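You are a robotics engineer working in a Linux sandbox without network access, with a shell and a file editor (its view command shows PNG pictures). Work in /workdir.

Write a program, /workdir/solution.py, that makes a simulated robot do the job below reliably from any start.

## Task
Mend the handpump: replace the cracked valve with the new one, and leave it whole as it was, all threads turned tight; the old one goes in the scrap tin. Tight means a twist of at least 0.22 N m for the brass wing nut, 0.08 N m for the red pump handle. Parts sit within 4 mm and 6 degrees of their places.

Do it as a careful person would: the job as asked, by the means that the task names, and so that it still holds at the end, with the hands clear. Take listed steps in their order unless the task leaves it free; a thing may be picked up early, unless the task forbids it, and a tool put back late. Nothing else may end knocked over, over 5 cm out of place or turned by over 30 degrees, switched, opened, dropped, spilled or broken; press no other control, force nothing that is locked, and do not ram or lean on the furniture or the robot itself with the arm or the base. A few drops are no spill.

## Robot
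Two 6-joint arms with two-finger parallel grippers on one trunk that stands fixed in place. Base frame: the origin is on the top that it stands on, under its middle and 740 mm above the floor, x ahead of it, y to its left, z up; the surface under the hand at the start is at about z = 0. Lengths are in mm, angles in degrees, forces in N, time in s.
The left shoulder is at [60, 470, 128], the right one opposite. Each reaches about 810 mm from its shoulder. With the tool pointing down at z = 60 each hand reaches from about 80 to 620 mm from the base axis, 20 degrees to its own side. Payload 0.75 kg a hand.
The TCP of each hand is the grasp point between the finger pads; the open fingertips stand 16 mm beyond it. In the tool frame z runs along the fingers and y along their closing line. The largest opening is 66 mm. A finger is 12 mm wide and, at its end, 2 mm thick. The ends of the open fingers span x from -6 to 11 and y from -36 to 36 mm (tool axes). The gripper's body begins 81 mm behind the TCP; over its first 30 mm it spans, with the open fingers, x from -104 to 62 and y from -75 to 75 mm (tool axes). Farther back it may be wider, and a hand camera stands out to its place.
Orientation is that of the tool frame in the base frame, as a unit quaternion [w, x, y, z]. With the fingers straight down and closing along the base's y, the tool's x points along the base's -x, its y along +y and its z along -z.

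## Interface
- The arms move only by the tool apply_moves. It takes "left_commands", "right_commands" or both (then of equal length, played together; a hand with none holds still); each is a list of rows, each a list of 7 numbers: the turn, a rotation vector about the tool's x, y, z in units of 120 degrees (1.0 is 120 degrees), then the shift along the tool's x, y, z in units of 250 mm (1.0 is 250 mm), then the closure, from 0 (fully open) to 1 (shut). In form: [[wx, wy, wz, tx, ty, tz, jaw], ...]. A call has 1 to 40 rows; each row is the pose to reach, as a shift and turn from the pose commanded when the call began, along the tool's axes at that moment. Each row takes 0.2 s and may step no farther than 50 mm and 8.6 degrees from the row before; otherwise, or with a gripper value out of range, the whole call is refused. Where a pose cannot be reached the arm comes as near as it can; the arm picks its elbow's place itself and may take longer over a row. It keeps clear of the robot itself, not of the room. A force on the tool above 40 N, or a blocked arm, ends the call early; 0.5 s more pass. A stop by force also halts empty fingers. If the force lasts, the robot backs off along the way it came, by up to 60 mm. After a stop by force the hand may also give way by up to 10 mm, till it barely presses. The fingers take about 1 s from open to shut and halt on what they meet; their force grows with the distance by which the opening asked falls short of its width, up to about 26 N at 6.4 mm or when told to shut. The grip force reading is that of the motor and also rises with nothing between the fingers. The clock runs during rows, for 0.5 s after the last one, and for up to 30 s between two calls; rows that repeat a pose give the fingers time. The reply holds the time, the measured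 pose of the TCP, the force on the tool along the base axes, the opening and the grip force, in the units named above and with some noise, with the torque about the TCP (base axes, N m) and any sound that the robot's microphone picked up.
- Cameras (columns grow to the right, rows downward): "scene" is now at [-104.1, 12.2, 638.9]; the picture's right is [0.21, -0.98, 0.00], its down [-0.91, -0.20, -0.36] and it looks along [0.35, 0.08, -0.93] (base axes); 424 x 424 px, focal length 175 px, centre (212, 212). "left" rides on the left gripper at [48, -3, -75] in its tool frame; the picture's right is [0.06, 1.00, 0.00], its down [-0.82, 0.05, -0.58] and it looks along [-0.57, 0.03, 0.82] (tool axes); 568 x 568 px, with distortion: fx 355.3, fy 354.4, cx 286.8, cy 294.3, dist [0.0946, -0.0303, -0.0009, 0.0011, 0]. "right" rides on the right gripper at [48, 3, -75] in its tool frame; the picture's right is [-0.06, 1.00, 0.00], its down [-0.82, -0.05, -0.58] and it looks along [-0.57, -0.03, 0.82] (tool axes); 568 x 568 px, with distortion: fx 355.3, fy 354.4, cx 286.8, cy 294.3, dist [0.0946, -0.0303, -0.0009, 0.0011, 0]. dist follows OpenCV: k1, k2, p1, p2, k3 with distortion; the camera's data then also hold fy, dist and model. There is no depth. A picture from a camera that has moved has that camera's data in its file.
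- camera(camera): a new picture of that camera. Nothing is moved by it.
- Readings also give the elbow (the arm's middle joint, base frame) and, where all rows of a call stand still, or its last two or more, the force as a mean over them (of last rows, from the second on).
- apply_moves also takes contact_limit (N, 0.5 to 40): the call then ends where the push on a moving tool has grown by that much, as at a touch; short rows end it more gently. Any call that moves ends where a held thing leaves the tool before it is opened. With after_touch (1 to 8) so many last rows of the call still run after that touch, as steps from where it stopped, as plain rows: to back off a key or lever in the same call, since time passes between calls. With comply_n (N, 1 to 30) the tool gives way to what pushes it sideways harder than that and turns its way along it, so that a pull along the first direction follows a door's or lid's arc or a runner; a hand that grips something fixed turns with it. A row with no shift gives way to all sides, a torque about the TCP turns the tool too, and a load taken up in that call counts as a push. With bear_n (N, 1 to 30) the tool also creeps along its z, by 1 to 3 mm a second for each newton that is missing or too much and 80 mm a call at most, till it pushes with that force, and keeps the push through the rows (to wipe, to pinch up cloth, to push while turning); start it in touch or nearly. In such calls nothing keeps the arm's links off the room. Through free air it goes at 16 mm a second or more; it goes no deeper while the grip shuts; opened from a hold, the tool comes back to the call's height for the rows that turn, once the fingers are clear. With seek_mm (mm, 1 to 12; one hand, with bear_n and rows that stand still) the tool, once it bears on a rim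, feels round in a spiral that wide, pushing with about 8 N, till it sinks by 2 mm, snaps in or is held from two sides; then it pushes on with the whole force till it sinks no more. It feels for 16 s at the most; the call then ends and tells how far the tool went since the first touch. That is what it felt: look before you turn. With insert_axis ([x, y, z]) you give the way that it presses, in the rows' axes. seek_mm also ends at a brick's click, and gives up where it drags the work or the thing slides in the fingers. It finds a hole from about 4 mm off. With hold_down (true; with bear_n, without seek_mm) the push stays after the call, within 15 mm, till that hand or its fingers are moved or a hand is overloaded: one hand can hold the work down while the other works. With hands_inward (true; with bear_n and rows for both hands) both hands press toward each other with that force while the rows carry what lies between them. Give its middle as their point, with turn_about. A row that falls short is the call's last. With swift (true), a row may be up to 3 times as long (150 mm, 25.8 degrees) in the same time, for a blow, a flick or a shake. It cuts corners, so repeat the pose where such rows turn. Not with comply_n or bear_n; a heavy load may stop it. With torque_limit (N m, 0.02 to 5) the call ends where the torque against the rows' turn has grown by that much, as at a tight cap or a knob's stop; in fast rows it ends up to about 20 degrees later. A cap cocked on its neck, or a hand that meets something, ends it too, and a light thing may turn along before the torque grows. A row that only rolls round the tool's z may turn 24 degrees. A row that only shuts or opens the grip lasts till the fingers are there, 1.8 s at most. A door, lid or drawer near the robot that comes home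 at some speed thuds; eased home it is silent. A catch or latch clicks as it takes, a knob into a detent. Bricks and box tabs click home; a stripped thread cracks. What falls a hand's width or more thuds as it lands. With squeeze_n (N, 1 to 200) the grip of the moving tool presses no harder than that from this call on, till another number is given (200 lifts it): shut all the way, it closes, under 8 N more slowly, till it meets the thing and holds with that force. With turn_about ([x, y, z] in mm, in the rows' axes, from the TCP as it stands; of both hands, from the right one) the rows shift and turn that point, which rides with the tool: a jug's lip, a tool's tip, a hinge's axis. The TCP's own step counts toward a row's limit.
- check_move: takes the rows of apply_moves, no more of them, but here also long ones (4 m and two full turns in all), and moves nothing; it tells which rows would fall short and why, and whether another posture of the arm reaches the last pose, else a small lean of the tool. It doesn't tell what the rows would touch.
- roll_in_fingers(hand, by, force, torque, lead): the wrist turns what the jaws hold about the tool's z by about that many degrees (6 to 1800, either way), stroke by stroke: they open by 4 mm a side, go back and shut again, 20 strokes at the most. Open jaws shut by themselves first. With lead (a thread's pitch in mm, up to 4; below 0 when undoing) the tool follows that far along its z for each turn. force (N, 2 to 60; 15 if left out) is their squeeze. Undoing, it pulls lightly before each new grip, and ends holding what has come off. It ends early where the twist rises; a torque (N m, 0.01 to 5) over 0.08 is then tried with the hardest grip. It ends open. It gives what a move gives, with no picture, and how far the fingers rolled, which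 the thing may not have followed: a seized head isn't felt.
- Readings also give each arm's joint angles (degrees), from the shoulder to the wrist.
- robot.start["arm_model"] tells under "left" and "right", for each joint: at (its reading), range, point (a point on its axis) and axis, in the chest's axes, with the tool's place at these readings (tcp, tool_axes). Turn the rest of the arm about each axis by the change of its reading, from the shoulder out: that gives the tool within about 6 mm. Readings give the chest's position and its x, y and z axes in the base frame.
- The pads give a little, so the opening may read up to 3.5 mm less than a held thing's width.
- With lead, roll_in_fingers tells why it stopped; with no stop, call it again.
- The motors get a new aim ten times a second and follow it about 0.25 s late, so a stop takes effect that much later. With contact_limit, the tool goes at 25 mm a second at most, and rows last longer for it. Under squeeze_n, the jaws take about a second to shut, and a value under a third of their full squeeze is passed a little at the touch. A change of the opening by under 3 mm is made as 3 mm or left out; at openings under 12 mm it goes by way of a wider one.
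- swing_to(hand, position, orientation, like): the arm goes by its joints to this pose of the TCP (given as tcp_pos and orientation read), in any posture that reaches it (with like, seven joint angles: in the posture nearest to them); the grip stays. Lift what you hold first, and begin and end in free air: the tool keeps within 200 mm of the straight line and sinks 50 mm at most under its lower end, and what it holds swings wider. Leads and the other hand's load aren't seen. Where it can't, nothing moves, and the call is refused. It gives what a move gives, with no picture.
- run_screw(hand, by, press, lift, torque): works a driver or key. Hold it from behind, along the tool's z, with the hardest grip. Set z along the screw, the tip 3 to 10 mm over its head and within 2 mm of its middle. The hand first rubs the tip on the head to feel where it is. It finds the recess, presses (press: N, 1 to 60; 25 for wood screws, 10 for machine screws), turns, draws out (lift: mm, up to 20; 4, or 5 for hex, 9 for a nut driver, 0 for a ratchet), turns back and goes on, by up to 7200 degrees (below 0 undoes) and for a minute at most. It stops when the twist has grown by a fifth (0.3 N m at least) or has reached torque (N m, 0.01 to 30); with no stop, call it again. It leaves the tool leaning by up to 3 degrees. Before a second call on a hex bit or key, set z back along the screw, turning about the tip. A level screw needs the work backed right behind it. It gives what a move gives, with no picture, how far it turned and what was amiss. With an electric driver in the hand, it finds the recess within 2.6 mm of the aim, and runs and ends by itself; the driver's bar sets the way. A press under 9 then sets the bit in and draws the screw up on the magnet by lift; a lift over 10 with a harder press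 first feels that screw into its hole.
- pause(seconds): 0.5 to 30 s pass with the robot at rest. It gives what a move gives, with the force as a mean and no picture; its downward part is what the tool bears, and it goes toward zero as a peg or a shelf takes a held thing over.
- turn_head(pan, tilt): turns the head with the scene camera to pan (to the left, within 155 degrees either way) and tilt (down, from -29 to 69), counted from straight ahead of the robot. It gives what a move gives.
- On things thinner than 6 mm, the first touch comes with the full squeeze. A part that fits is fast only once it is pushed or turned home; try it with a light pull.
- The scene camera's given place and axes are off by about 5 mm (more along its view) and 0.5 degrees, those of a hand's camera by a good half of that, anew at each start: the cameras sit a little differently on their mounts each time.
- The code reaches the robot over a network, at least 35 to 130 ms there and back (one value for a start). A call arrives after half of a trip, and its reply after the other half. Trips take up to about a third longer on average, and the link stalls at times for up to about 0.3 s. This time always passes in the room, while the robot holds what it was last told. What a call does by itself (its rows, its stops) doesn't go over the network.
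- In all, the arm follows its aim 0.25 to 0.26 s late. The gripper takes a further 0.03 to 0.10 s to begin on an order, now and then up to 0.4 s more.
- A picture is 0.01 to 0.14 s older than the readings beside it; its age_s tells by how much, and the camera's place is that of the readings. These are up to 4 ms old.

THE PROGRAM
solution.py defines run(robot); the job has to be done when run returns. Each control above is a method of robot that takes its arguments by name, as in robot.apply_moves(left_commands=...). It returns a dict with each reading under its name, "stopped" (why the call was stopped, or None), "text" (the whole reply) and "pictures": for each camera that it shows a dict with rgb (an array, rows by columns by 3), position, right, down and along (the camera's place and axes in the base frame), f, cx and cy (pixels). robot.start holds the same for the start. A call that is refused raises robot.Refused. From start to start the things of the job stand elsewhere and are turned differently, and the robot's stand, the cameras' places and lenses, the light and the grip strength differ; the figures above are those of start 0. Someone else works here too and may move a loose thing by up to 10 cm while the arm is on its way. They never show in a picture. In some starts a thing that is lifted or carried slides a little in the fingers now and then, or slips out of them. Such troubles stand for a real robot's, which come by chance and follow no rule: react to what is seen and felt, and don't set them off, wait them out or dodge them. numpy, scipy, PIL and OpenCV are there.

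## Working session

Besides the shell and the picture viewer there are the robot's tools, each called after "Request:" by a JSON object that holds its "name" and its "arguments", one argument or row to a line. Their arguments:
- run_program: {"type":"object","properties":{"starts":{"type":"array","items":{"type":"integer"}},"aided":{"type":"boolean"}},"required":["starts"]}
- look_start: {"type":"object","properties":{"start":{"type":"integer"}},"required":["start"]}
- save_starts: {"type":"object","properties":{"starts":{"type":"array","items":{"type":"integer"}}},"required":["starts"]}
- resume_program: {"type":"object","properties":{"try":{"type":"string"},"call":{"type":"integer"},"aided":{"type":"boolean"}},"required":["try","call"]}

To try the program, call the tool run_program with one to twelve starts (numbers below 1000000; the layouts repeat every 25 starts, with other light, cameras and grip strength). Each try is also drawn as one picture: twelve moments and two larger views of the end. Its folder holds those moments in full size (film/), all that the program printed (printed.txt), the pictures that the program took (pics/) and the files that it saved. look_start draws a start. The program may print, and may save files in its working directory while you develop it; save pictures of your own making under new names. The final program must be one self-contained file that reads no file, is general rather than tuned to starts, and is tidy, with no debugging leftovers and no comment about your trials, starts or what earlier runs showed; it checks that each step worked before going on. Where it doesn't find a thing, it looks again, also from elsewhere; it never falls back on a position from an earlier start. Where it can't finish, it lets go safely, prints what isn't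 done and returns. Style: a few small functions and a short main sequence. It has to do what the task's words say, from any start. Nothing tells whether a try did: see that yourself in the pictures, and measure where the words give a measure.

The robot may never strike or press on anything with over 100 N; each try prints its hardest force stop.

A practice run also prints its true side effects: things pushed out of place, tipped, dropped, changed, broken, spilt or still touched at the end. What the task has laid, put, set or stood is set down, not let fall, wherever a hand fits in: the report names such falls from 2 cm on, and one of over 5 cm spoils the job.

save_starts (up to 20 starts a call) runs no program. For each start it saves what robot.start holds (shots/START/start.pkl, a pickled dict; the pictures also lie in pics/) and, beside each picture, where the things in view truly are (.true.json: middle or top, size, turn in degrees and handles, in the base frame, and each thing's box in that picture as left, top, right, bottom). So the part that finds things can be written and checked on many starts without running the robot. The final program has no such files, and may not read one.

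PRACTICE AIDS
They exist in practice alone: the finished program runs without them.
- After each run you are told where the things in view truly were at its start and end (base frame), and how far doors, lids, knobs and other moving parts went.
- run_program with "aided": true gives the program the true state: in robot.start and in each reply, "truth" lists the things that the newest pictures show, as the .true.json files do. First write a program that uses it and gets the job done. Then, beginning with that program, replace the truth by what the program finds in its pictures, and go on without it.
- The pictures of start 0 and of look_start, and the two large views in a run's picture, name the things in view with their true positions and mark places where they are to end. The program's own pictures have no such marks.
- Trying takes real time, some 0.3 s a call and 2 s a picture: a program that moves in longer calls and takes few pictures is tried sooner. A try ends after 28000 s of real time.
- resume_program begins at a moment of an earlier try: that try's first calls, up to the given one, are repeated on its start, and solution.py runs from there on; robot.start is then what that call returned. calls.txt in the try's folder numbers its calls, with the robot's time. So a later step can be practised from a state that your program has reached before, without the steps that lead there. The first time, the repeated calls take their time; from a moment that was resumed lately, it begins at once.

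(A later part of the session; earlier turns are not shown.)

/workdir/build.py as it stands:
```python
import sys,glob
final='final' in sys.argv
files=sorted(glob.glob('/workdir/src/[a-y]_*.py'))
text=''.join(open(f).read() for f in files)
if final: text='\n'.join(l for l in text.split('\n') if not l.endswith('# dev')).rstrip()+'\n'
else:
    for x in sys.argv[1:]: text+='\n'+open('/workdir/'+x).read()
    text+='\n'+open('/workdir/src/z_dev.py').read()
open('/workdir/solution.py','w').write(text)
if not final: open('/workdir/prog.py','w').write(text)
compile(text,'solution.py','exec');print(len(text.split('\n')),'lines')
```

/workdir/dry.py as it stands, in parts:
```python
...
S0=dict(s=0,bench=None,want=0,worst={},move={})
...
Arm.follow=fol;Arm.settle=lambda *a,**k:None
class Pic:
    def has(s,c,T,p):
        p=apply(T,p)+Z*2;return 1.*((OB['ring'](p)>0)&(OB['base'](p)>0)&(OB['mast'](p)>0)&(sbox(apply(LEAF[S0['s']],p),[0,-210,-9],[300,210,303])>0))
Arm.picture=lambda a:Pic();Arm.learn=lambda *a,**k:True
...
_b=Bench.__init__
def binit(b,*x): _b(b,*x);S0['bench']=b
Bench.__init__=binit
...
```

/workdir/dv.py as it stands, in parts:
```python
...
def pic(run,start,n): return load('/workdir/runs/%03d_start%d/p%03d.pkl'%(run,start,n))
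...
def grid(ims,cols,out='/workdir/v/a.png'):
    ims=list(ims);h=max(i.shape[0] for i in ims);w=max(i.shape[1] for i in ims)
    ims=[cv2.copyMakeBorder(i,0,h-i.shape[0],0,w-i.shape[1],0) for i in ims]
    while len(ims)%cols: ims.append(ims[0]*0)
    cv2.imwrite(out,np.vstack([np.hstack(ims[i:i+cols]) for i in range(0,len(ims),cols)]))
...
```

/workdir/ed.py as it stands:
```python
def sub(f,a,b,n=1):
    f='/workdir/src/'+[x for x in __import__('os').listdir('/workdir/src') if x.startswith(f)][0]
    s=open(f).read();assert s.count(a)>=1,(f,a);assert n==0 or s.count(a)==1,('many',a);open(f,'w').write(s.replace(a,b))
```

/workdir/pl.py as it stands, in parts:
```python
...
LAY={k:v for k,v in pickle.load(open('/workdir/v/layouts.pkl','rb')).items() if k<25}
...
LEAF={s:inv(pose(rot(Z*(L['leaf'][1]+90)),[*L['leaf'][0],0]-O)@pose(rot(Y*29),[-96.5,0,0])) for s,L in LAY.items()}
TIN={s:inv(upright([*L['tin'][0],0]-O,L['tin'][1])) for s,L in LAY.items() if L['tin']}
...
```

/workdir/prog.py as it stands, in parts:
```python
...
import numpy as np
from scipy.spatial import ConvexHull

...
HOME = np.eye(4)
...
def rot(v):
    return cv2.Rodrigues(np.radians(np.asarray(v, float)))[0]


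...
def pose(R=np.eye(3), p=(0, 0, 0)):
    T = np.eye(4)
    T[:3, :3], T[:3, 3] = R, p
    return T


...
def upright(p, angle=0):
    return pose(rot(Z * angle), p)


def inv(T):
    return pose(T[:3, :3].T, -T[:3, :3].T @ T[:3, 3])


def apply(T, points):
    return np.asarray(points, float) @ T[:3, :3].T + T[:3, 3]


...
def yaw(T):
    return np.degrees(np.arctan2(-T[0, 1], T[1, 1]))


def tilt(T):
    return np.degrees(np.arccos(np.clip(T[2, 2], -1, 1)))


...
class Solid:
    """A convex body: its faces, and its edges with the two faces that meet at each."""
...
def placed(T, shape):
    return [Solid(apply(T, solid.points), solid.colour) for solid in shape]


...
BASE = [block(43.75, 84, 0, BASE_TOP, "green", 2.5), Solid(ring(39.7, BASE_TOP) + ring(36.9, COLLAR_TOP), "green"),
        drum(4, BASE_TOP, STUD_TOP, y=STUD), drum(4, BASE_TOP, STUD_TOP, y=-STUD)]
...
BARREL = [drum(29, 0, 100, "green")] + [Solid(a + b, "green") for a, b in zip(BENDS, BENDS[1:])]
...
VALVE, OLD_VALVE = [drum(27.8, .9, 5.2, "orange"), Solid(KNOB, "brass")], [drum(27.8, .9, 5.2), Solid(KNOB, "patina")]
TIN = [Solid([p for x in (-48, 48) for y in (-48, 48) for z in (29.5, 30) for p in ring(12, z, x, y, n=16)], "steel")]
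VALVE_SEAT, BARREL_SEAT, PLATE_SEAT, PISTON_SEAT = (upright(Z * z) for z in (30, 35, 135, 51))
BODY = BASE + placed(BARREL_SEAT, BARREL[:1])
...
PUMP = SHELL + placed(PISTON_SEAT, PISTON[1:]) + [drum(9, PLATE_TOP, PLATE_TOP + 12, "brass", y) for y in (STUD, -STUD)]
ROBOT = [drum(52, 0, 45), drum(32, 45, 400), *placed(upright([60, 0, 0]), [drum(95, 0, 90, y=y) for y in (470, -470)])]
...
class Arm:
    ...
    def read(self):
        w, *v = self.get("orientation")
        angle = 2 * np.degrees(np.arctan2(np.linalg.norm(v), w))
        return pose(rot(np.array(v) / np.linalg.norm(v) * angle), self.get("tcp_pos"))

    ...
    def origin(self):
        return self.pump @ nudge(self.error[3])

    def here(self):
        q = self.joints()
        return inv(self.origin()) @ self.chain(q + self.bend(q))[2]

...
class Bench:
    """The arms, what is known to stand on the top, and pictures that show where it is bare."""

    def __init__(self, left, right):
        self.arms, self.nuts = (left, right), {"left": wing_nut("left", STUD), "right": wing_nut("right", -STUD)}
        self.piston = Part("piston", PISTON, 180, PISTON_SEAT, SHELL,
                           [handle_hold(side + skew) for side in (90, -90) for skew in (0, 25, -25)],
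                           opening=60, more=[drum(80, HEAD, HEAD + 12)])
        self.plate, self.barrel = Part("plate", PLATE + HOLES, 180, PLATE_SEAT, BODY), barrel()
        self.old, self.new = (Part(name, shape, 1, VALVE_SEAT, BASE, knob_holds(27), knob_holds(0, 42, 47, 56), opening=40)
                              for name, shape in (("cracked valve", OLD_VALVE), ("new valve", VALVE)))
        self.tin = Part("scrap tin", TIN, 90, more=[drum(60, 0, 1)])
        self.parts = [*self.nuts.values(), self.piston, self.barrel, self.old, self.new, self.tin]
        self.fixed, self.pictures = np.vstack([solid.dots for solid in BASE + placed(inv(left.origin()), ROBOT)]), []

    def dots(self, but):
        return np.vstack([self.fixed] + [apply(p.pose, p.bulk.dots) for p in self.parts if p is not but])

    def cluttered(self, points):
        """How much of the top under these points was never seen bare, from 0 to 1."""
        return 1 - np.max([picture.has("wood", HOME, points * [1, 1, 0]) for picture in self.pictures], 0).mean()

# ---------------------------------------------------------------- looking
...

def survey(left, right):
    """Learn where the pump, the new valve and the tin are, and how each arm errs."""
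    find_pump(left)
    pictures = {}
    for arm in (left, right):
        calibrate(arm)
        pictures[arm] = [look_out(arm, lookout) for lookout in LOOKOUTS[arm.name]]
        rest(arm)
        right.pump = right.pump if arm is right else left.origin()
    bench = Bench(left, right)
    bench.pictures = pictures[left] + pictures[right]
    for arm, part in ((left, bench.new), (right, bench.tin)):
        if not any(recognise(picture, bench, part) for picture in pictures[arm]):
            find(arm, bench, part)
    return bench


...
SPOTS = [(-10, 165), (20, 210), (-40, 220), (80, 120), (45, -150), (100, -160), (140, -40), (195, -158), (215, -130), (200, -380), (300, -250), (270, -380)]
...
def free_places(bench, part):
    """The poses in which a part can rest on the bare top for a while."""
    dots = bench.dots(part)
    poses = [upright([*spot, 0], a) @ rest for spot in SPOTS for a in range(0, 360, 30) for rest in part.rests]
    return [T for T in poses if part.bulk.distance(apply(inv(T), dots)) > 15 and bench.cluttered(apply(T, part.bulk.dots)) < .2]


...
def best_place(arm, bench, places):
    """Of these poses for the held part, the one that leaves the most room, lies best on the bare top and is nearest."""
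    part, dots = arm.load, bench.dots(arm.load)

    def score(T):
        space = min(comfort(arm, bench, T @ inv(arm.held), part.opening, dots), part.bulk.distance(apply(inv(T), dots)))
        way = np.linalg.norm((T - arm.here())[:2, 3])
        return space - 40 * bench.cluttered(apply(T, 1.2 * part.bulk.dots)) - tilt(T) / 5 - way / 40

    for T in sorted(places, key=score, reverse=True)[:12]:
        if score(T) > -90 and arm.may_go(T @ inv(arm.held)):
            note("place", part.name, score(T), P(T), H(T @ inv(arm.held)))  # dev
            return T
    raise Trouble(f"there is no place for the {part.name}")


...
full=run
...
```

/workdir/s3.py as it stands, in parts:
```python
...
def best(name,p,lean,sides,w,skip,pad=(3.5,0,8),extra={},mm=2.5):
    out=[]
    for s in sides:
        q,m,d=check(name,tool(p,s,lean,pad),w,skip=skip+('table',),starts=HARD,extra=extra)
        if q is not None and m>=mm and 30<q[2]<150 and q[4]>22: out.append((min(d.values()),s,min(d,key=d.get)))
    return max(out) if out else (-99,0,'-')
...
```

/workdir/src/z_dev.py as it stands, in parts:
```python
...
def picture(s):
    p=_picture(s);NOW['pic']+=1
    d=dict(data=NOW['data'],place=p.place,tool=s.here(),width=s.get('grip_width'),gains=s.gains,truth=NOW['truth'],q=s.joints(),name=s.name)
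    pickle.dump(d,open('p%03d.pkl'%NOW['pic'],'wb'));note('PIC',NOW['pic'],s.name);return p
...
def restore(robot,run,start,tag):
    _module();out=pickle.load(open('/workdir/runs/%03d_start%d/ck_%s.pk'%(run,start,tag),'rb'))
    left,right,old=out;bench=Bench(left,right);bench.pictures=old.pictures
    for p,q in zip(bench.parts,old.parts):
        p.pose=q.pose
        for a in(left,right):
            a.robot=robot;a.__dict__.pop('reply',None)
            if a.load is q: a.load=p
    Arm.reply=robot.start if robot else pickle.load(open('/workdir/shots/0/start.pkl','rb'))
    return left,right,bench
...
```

View /workdir/v/a.png

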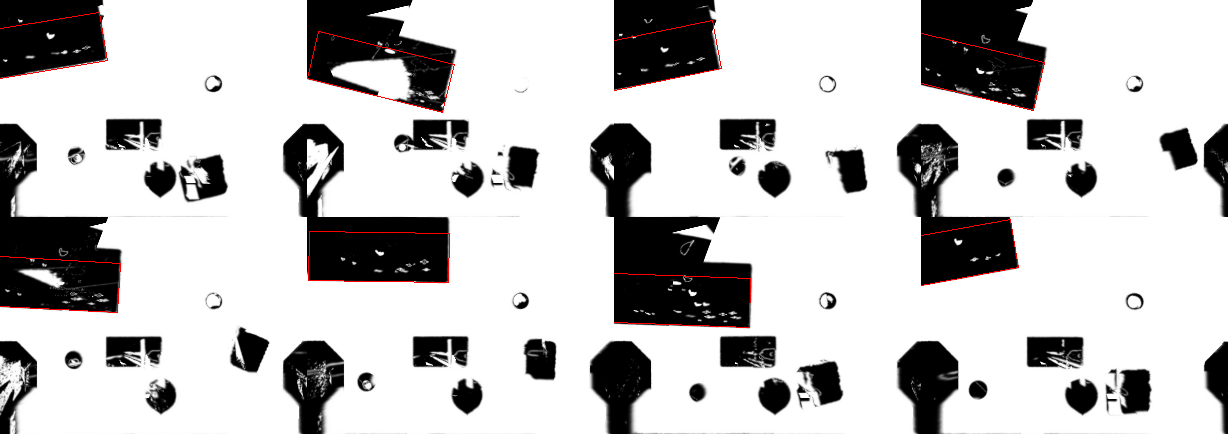

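```bash
cd /workdir && python3 - <<'E'
from ed import sub
sub('a','import ConvexHull','import ConvexHull, KDTree')
sub('e','''    """The arms, what is known to stand on the top, and pictures that show where it is bare."""

    def __init__(self, left, right):''','''    """The arms, what is known to stand on the top, and where no picture shows it bare."""

    def __init__(self, left, right, pictures):''')
sub('e','''        self.fixed, self.pictures = np.vstack([solid.dots for solid in BASE + placed(inv(left.origin()), ROBOT)]), []
''','''        self.fixed = np.vstack([solid.dots for solid in BASE + placed(inv(left.origin()), ROBOT)])
        top = np.mgrid[-300:500:6., -600:500:6., 0:1].reshape(3, -1).T
        bare = np.max([picture.has("wood", HOME, top) * picture.shows(HOME, top) for picture in pictures], 0)
        self.clutter = KDTree(top[bare < .5, :2])
''')
sub('e','''        """How much of the top under these points was never seen bare, from 0 to 1."""
        return 1 - np.max([picture.has("wood", HOME, points * [1, 1, 0]) for picture in self.pictures], 0).mean()
''','''        """The share of these points that lie over something other than the bare top."""
        return np.mean(self.clutter.query(points[:, :2])[0] < 8)
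''')
sub('f','''    bench = Bench(left, right)
    bench.pictures = pictures[left] + pictures[right]
''','''    bench = Bench(left, right, pictures[left] + pictures[right])
''')
sub('g','''the one that leaves the most room, lies best on the bare top and is nearest.''','''the first that leaves ample room and lies on the bare top, or else the best.''')
sub('g','''        way = np.linalg.norm((T - arm.here())[:2, 3])
        return space - 40 * bench.cluttered(apply(T, 1.2 * part.bulk.dots)) - tilt(T) / 5 - way / 40
''','''        return min(space - 40 * bench.cluttered(apply(T, part.bulk.dots)), 12) - tilt(T) / 5
''')
sub('g','''    """The poses in which a part can rest on the bare top for a while."""
    dots = bench.dots(part)
    poses = [upright([*spot, 0], a) @ rest for spot in SPOTS for a''','''    """The poses in which a part can rest on the bare top for a while, the nearest first."""
    dots, spots = bench.dots(part), sorted(SPOTS, key=lambda spot: np.linalg.norm(spot - part.pose[:2, 3]))
    poses = [upright([*spot, 0], a) @ rest for spot in spots for a''')
sub('z','''bench=Bench(left,right);bench.pictures=old.pictures''','''bench=old''')
s=open('src/z_dev.py').read()
import re
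s=s.replace('''    for p,q in zip(bench.parts,old.parts):
        p.pose=q.pose
        for a in(left,right):
            a.robot=robot;a.__dict__.pop('reply',None)
            if a.load is q: a.load=p
''','''    for a in(left,right): a.robot=robot
''')
s=re.sub(r"Picture.__getstate__.*\n","",s)
open('src/z_dev.py','w').write(s)
s=open('dry.py').read()
s=s.replace('''class Pic:
''','''class Pic:
    def shows(s,T,p): return 1
''').replace("[300,210,303])>0))","[140,210,303])>0))")
s=s.replace('''def binit(b,*x): _b(b,*x);S0['bench']=b''','''def binit(b,l,r,ps):
    if S0['s'] in(0,10,13,2,21,3,5,9):
        import dv;ps=[dv.pic(30,S0['s'],n) for n in [*range(9,15),*range(21,26)]]
    _b(b,l,r,ps);S0['bench']=b''')
open('dry.py','w').write(s)
E
grep -n "LEAF" pl.py | head -3; python3 build.py x7.py && (LIM=3 V='nut|valve|barrel' timeout 550 python3 dry.py 10 5 2 21 > v/tp1.txt 2>&1 & LIM=3 V='nut|valve|barrel' timeout 550 python3 dry.py 17 23 13 3 > v/tp2.txt 2>&1 ; wait; cat v/tp1.txt v/tp2.txt | grep -v "take.*nut\|take barrel" | sed -E 's/ yaw [-0-9.]+ tilt [0-9.]+//; s/p\[[^]]*\]//; s/ +/ /g; s/ wing//' | awk '{ if ($1==p) printf "; %s", $0; else printf "\n%s", $0; p=$1}' | sed -E 's/; [0-9]+ /; /g; s/place //g; s/ 0\.\]\)//g; s/side //g; s/lean //g')
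```

```text
28:LEAF={s:inv(pose(rot(Z*(L['leaf'][1]+90)),[*L['leaf'][0],0]-O)@pose(rot(Y*29),[-96.5,0,0])) for s,L in LAY.items()}
55:    lf=[(sbox(apply(LEAF[s],Pn),[0,-210,0],[40,210,303])-r).min() for s in starts];d['leaf%d'%list(starts)[np.argmin(lf)]]=min(lf)
1442 lines

10 left nut 12 ([-50. 190. 10 48; right nut 12 ([ 300. -250. -90 48; barrel 8 ([ 60. -170. 20 21; take cracked valve left -29 0 -0 27; cracked valve 3 ([ 215. -130. 145 27; take cracked valve right 19 0 -95 42; cracked valve -34 ([ -85. -236. 4.]) -20 42; take new valve left 4 0 50 27; rows 3613
5 left nut 0 ([-30. 150. 50 48; right nut 12 ([ 300. -250. -90 48; barrel 5 ([ 100. -160. 20 21; take cracked valve left -28 0 -0 27; cracked valve -22 ([ 215. -130. 135 27; take cracked valve right 18 0 -55 42; cracked valve -32 ([ -81. -227. 4.]) 10 42; TROUBLE no hand can get at the new valve 45 10 F[-0.2, 0.0, 0.3] M[0.02, 0.02, 0.01] w40.0/0.0; TROUBLE no hand can get at the new valve 45 10 F[-0.2, 0.0, 0.3] M[0.02, 0.02, 0.01] w40.0/0.0; TROUBLE no hand can get at the new valve 45 10 F[-0.2, 0.0, 0.3] M[0.02, 0.02, 0.01] w40.0/0.0; TROUBLE no hand can get at the new valve 45 10 F[-0.2, 0.0, 0.3] M[0.02, 0.02, 0.01] w40.0/0.0; TROUBLE no hand can get at the new valve 45 10 F[-0.2, 0.0, 0.3] M[0.02, 0.02, 0.01] w40.0/0.0; TROUBLE no hand can get at the new valve 45 10 F[-0.2, 0.0, 0.3] M[0.02, 0.02, 0.01] w40.0/0.0
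Stopped: no hand can get at the new valve. Not done: fit the new valve, fit the barrel, fit the piston and the plate, turn the handle clear of the studs, screw on the left nut, screw on the right wing nut, tighten the right wing nut, tighten the left wing nut, leave the handle as it was.
5 rows 2331
2 left nut 10 ([-30. 150. 50 48; right nut 12 ([ 300. -250. -90 48; barrel 12 ([ 100. -160. 40 21; take cracked valve left -16 0 -0 27; cracked valve -14 ([ 215. -130. 135 27; take cracked valve right 18 0 -55 42; cracked valve -35 ([ -34. -357. 4.]) 20 42; TROUBLE no hand can get at the new valve 45 10 F[-0.2, 0.0, 0.3] M[0.02, 0.02, 0.01] w40.0/0.0; TROUBLE no hand can get at the new valve 45 10 F[-0.2, 0.0, 0.3] M[0.02, 0.02, 0.01] w40.0/0.0; TROUBLE no hand can get at the new valve 45 10 F[-0.2, 0.0, 0.3] M[0.02, 0.02, 0.01] w40.0/0.0; TROUBLE no hand can get at the new valve 45 10 F[-0.2, 0.0, 0.3] M[0.02, 0.02, 0.01] w40.0/0.0; TROUBLE no hand can get at the new valve 45 10 F[-0.2, 0.0, 0.3] M[0.02, 0.02, 0.01] w40.0/0.0; TROUBLE no hand can get at the new valve 45 10 F[-0.2, 0.0, 0.3] M[0.02, 0.02, 0.01] w40.0/0.0
Stopped: no hand can get at the new valve. Not done: fit the new valve, fit the barrel, fit the piston and the plate, turn the handle clear of the studs, screw on the left nut, screw on the right wing nut, tighten the right wing nut, tighten the left wing nut, leave the handle as it was.
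2 rows 2335
21 left nut -1 ([-70. 150. 30 48; right nut 12 ([ 300. -250. -90 48; barrel 12 ([ 60. -170. 20 21; take cracked valve left -10 0 -0 27; cracked valve 12 ([ 215. -130. 135 27; take cracked valve right 19 0 -75 42; cracked valve -33 ([ 9. -336. 4.]) -20 42; take new valve left 16 0 20 27; rows 3606
r stroke/turn_nut/fol right nut | piston -1 s10 [4, -59, 178] ; r unscrew/face_nut/fol right nut | piston 3 s10 [11, -58, 184] 
l close_on/close_on/fol cracked valve | base -3 s21 [2, 0, 55] ; l bring/travel/fol cracked valve | leaf -12 s10 [213, -129, 137] ; l travel/rise/fol | leaf -12 s10 [213, -129, 144] 
r scrap/set_down/fol cracked valve | scrap tin -0 s2 [-30, -355, 35] ; r set_down/lower/fol cracked valve | scrap tin 0 s2 [-30, -355, 25] 
l travel/rise/fol new valve | base 1 s10 [-27, 114, 34] ; l insert/lower/fol new valve | base -3 s21 [2, 0, 55] 
r fit_nut/start_nut/fol right nut | piston 1 s10 [6, -60, 185] ; r close_on/close_on/fol right nut | piston -0 s10 [4, -59, 173] 
l bring/travel/fol cracked valve | barrel 1 s2 [214, -129, 45] ; l put/set_down/fol cracked valve | barrel -1 s2 [214, -129, 33] ; l set_down/lower/fol cracked valve | barrel -1 s5 [214, -129, 25] 
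17 left nut 6 ([ 40. 135. 100 48; right nut 12 ([ 300. -250. -90 48; barrel 11 ([ 100. -160. 20 21; take cracked valve left -20 0 -0 27; cracked valve -15 ([ 215. -130. 135 27; take cracked valve right 18 0 -55 42; cracked valve 8 ([-121. -266. 4.]) 0 42; take new valve left 12 0 20 27; rows 3613
23 left nut 12 ([ 0. 135. 50 48; right nut 12 ([ 300. -250. -90 48; barrel 11 ([ 100. -160. 20 21; take cracked valve left -12 0 -0 27; cracked valve -15 ([ 215. -130. 135 27; take cracked valve right 18 0 -55 42; cracked valve 11 ([ 11. -338. 4.]) -60 42; take new valve left 21 36 40 47; new valve 12 ([ 20. 210. 40 47; take new valve left 19 0 40 27; rows 3703
13 left nut 12 ([ 0. 135. 60 48; right nut 12 ([ 300. -250. -90 48; barrel 12 ([ 45. -150. 10 21; take cracked valve left -8 0 -0 27; cracked valve 12 ([ 195. -158. 145 27; take cracked valve right 18 0 -45 42; cracked valve -33 ([ -95. -298. 4.]) 10 42; take new valve left -16 72 40 42; new valve 12 ([ 80. 120. 70 42; take new valve left 20 0 90 27; rows 3707
3 left nut 12 ([ 0. 135. 30 48; right nut 12 ([ 300. -250. -90 48; barrel 12 ([ 100. -160. 20 21; take cracked valve left -8 0 -0 27; cracked valve -6 ([ 215. -130. 135 27; take cracked valve right 18 0 -55 42; cracked valve -33 ([ -17. -292. 4.]) -0 42; take new valve left 2 0 -20 27; rows 3610
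l set_down/lower/fol left nut | leaf 1 s17 [39, 141, 20] ; l put/set_down/fol left nut | leaf -2 s17 [39, 141, 28] 
r stroke/turn_nut/fol right nut | piston -1 s17 [4, -59, 178] ; r unscrew/face_nut/fol right nut | piston 3 s17 [11, -58, 184] 
l close_on/close_on/fol cracked valve | base -3 s23 [2, 0, 55] ; l bring/travel/fol cracked valve | barrel 1 s17 [214, -129, 45] ; l put/set_down/fol cracked valve | barrel -1 s3 [214, -129, 33] ; l set_down/lower/fol cracked valve | barrel -1 s23 [214, -129, 25] 
r scrap/set_down/fol cracked valve | scrap tin -0 s17 [-116, -266, 35] ; r set_down/lower/fol cracked valve | scrap tin 0 s13 [-90, -297, 25] 
l insert/lower/fol new valve | base -3 s3 [2, 0, 55] ; l close_on/close_on/fol left nut | leaf -5 s17 [39, 141, 20] 
r fit_nut/start_nut/fol right nut | piston 1 s23 [6, -60, 185] ; r close_on/close_on/fol right nut | piston -0 s3 [4, -59, 173] 
l pick_up/travel/fol new valve | studs -1 s13 [-91, 32, 55] ; l close_on/close_on/fol new valve | studs -2 s13 [-91, 32, 25] ; l travel/rise/fol new valve | studs -2 s13 [-91, 32, 42] 
```

```bash
cd /workdir && cat pl.py | sed -n 1,50p | cut -c1-220; cat > t_cl.py <<'E'
from dv import *
from pl import LEAF,LAY,O
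ims=[]
for s in (0,10,13,2,21,3,5,9):
    ps=[pic(30,s,n) for n in [*range(9,15),*range(21,26)]]
    pts=np.mgrid[-200:420:12.,-500:420:12.,0:1].reshape(3,-1).T;H=[]
    known=np.vstack([x.dots for x in BASE[:1]+placed(pose(p=-O),ROBOT)+placed(upright([*LAY[s]['valve'][0],0]-O),VALVE)+placed(upright([*LAY[s]['tin'][0],0]-O,LAY[s]['tin'][1]),TIN)])
    for z in range(0,280,12):
        free=np.max([p.has('wood',HOME,pts)*p.shows(HOME,pts) for p in ps],0)>.5
        pts=pts[~free];H.append(pts);pts=pts+Z*12
    H=np.vstack(H);im=np.full((260,380,3),255,np.uint8)
    for x,y,z in H: cv2.circle(im,(int((420-y)/2.4),int((420-x)/2.4)),3,tuple(int(v) for v in cv2.applyColorMap(np.uint8([[z*.92]]),cv2.COLORMAP_JET)[0,0]),-1)
    c=apply(inv(LEAF[s]),[[0,-210,0],[0,210,0],[0,210,303],[0,-210,303]])
    cv2.polylines(im,[np.int32([[(420-y)/2.4,(420-x)/2.4] for x,y,z in c])],True,(0,0,0),1);ims.append(im)
grid(ims,3)
E
python3 t_cl.py
```

```text
# offline planner on the new code, pump frame
from prog import *
import prog,pickle
prog.LOG[0]=open('/dev/null','w')
LAY={k:v for k,v in pickle.load(open('/workdir/v/layouts.pkl','rb')).items() if k<25}
O=np.array([130,80,0.])
class Rb: start=pickle.load(open('/workdir/shots/0/start.pkl','rb'))
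ARM={n:Arm(Rb,n) for n in('left','right')}
for a in ARM.values(): a.pump=pose(p=O)
LIM=np.array([[-66,76],[-104,70],[2,178],[-175,175],[-105,126],[-175,175.]])
def boxpts(lo,hi,st=7):
    g=np.stack(np.meshgrid(*[np.linspace(a,b,max(2,int((b-a)/st)+2)) for a,b in zip(lo,hi)]),-1).reshape(-1,3)
    return g[((g==lo)|(g==hi)).any(1)]
_H={}
def handpts(w):
    w=round(w)
    if w not in _H:
        F=[]
        for z in np.arange(16,-75,-3.):
            hx=np.interp(z,[-75,-50,-6,16],[30,30,13,5]);cx=np.interp(z,[-50,16],[0,3.5]);inner=w/2+(16-z)*.04;outer=w/2+np.interp(z,[-75,-52,16],[29,29,2])
            F+=[[cx+a*hx,s*y,z] for a in(-1,-.5,0,.5,1) for s in(-1,1) for y in(inner,outer)]
        _H[w]=np.vstack([F,boxpts([-22,-75,-105],[22,75,-74]),boxpts([35,-20,-100],[62,20,-73]),boxpts([-104,-35,-150],[-40,35,-93],12),boxpts([-40,-35,-240],[40,35,-105],12)])
    return _H[w]
def sbox(P,lo,hi):
    d=np.maximum(np.array(lo)-P,P-hi);return np.linalg.norm(np.maximum(d,0),axis=1)+np.minimum(d.max(1),0)
def scyl(P,x,y,r,z0,z1):
    d=np.c_[np.hypot(P[:,0]-x,P[:,1]-y)-r,np.maximum(z0-P[:,2],P[:,2]-z1)];return np.linalg.norm(np.maximum(d,0),axis=1)+np.minimum(d.max(1),0)
LEAF={s:inv(pose(rot(Z*(L['leaf'][1]+90)),[*L['leaf'][0],0]-O)@pose(rot(Y*29),[-96.5,0,0])) for s,L in LAY.items()}
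TIN={s:inv(upright([*L['tin'][0],0]-O,L['tin'][1])) for s,L in LAY.items() if L['tin']}
OB=dict(table=lambda P:P[:,2]+20*(P[:,2]>0),base=lambda P:np.minimum(sbox(P,[-44,-84,0],[44,84,11]),scyl(P,0,0,39,0,40.5)),
 studs=lambda P:np.minimum(scyl(P,0,-60,4,0,157),scyl(P,0,60,4,0,157)),barrel=lambda P:np.minimum(scyl(P,0,0,29,0,135),sbox(P,[-78,-11,85],[-20,11,121])),
 plate=lambda P:sbox(P,[-29,-75,135],[29,75,147]),rod=lambda P:scyl(P,0,0,5,135,215),handle=lambda P:sbox(P,[-9,-36,213],[9,36,228]),
 mast=lambda P:np.minimum(scyl(P,-130,-80,52,0,45),scyl(P,-130,-80,32,0,700)),ring=lambda P:scyl(P,150,-240,26,0,36))
TOP=('handle','rod','plate');BARE=TOP+('barrel',)
def ik(name,T,q0=None):
    A=ARM[name];G=A.origin()@T;w=G[:3,3]-200*G[:3,2];best=None
    q1=np.degrees(np.arctan2(A.point[0][1]-w[1],w[0]-60))
    for q4,q5 in ((0,90),(50,50),(-50,50)) if q0 is None else [(0,0)]:
        q=A.solve(G,np.array([q1,0,100,q4,q5,0.]) if q0 is None else q0)
        if q0 is None: q[3:]=(q[3:]+180)%360-180
        e=np.abs(gap(G,A.chain(q)[2])).max();m=np.minimum(q-LIM[:,0],LIM[:,1]-q).min()
        if e<.5 and (best is None or (m>0)+(q[4]>0)*.5>best[0]): best=((m>0)+(q[4]>0)*.5,q,m)
        if best and best[0]==1.5: break
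    return best[1:] if best else (None,-99)
def body(name,T,w,q):
    Pn=apply(T,handpts(w));n0=len(Pn);r=np.zeros(n0)
    if q is not None:
        pt=ARM[name].chain(q)[1]-O;t=np.linspace(0,1,15)[:,None]
        Pn=np.vstack([Pn]+[pt[i]+(pt[i+1]-pt[i])*t for i in(1,2,3)]);r=np.r_[r,np.full(45,35)]
    return Pn,r,n0
```

View /workdir/v/a.png

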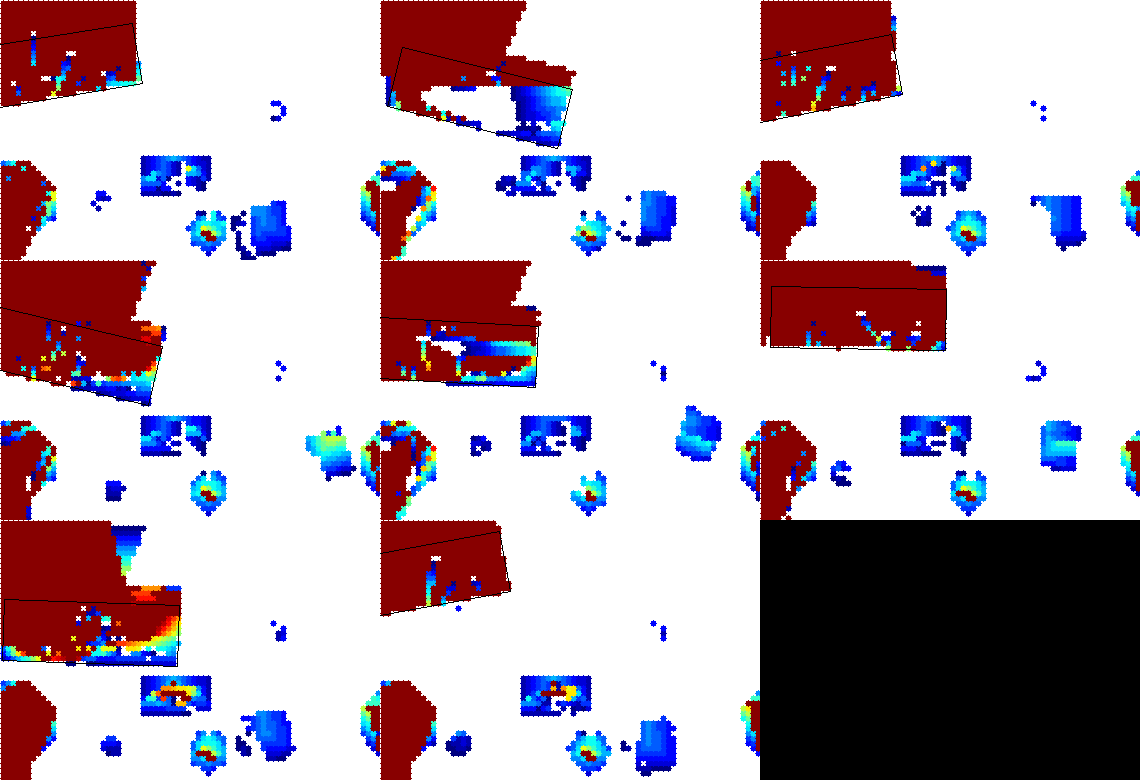

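```bash
cd /workdir && python3 - <<'E'
from ed import sub
sub('a','import ConvexHull, KDTree','import ConvexHull')
sub('b','''VALVE_SEAT, BARREL_SEAT''','''LEAFLET = [Solid([[x, y, z] for x, z in ((0, 0), (147, 265), (193, 0)) for y in (0, 420)])]  # from its nearest corner
VALVE_SEAT, BARREL_SEAT''')
sub('e','''    """The arms, what is known to stand on the top, and where no picture shows it bare."""

    def __init__(self, left, right, pictures):''','''    """The arms, and what is known to stand on the top."""

    def __init__(self, left, right):''')
s=open('src/e_parts.py').read()
i=s.index('        self.fixed = np.vstack')
s=s[:i]+'''        self.fixed, self.leaflet, self.clutter = BASE + placed(inv(left.origin()), ROBOT), None, np.zeros((0, 3))

    def dots(self, but):
        return np.vstack([self.clutter, *(solid.dots for solid in self.fixed),
                          *(apply(part.pose, part.bulk.dots) for part in self.parts if part is not but)])
'''
open('src/e_parts.py','w').write(s)
sub('f','''def survey(left, right):''','''def chart(bench, pictures):
    """Note where most pictures show something other than the bare top, and lay the leaflet's foot on the edge of that."""
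    top = np.mgrid[-200:480:8., -520:480:8., 0:1].T[0]
    known = [(HOME, bench.fixed), *((part.pose, part.shape) for part in bench.parts)]
    votes = sum((picture.has("wood", HOME, top.reshape(-1, 3)) - .5) * picture.shows(HOME, top.reshape(-1, 3), known)
                for picture in pictures).reshape(top.shape[:2])
    fringe = [(12, y, 0, -1) for y in range(0, 300, 6)] + [(x, 12, 0, -1) for x in range(0, 150, 6)]
    ...


def survey(left, right):''')
E
cat > t_cl.py <<'E'
from dv import *
from pl import LEAF,LAY,O
from scipy.ndimage import map_coordinates
import time
ims=[]
for s in (0,10,13,2,21,3,5,9):
    ps=[pic(30,s,n) for n in [*range(9,15),*range(21,26)]];t=time.time()
    known=[(HOME,PUMP+BARREL[:0]+placed(pose(p=-O),ROBOT)),(BARREL_SEAT,BARREL),(upright([*LAY[s]['valve'][0],0]-O),VALVE),(upright([*LAY[s]['tin'][0],0]-O,LAY[s]['tin'][1]),TIN)]
    top=np.mgrid[-200:480:8.,-520:480:8.,0:1].reshape(3,-1).T
    votes=sum((p.has('wood',HOME,top)-.5)*p.shows(HOME,top,known) for p in ps)
    bare=np.sign(votes).reshape(85,125).astype(np.float32)
    best=[]
    for a in range(-30,31,2):
        k=np.zeros((121,121),np.float32)
        for d,v in((-24,1),(0,-1)):
            cv2.fillConvexPoly(k,np.int32(60+apply(upright([0,0,0],a),[[d,d,0],[140,d,0],[140,400,0],[d,400,0]])[:,1::-1]/8+.5),v)
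        cv2.fillConvexPoly(k,np.int32(60+apply(upright([0,0,0],a),[[24,24,0],[150,24,0],[150,410,0],[24,410,0]])[:,1::-1]/8+.5),0)
        r=cv2.filter2D(bare,-1,k,borderType=cv2.BORDER_CONSTANT);best.append((r.max(),a,top[r.argmax()]))
    sc,a,p=max(best,key=lambda b:b[0]);true=inv(LEAF[s])@pose(p=[0,-210,0]);print(s,'%.0f'%sc,a,p,'true %.0f'%yaw(true),true[:2,3],'%.1fs'%(time.time()-t))
    im=cv2.resize(np.uint8(np.dstack([bare[::-1,::-1]*127+127]*3)),None,fx=3,fy=3,interpolation=0)
    for T,col in((true@pose(rot(-Y*29)),(0,0,255)),(upright(p,a),(0,255,0))):
        c=apply(T,[[0,0,0],[147,0,0],[147,420,0],[0,420,0]]);cv2.polylines(im,[np.int32([[(476-y)*3/8,(476-x)*3/8] for x,y,z in c])],True,col,1)
    ims.append(im)
grid(ims,3)
E
python3 t_cl.py
```

```text
0 348 8 [224.  80.   0.] true 9 [218.54  78.49] 0.3s
10 366 -12 [ 72. -32.   0.] true -14 [62.56 -6.42] 0.3s
13 334 8 [184.  80.   0.] true 11 [193.34  77.45] 0.3s
2 374 -12 [72. 40.  0.] true -13 [69.73 63.09] 0.3s
21 361 -2 [120.  40.   0.] true -3 [113.64  46.34] 0.3s
3 370 0 [208. -16.   0.] true -1 [202.85 -25.28] 0.3s
5 363 -4 [ 64. -16.   0.] true -2 [68.23 -5.5 ] 0.3s
9 308 8 [240. 112.   0.] true 10 [247.43 107.43] 0.3s
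```

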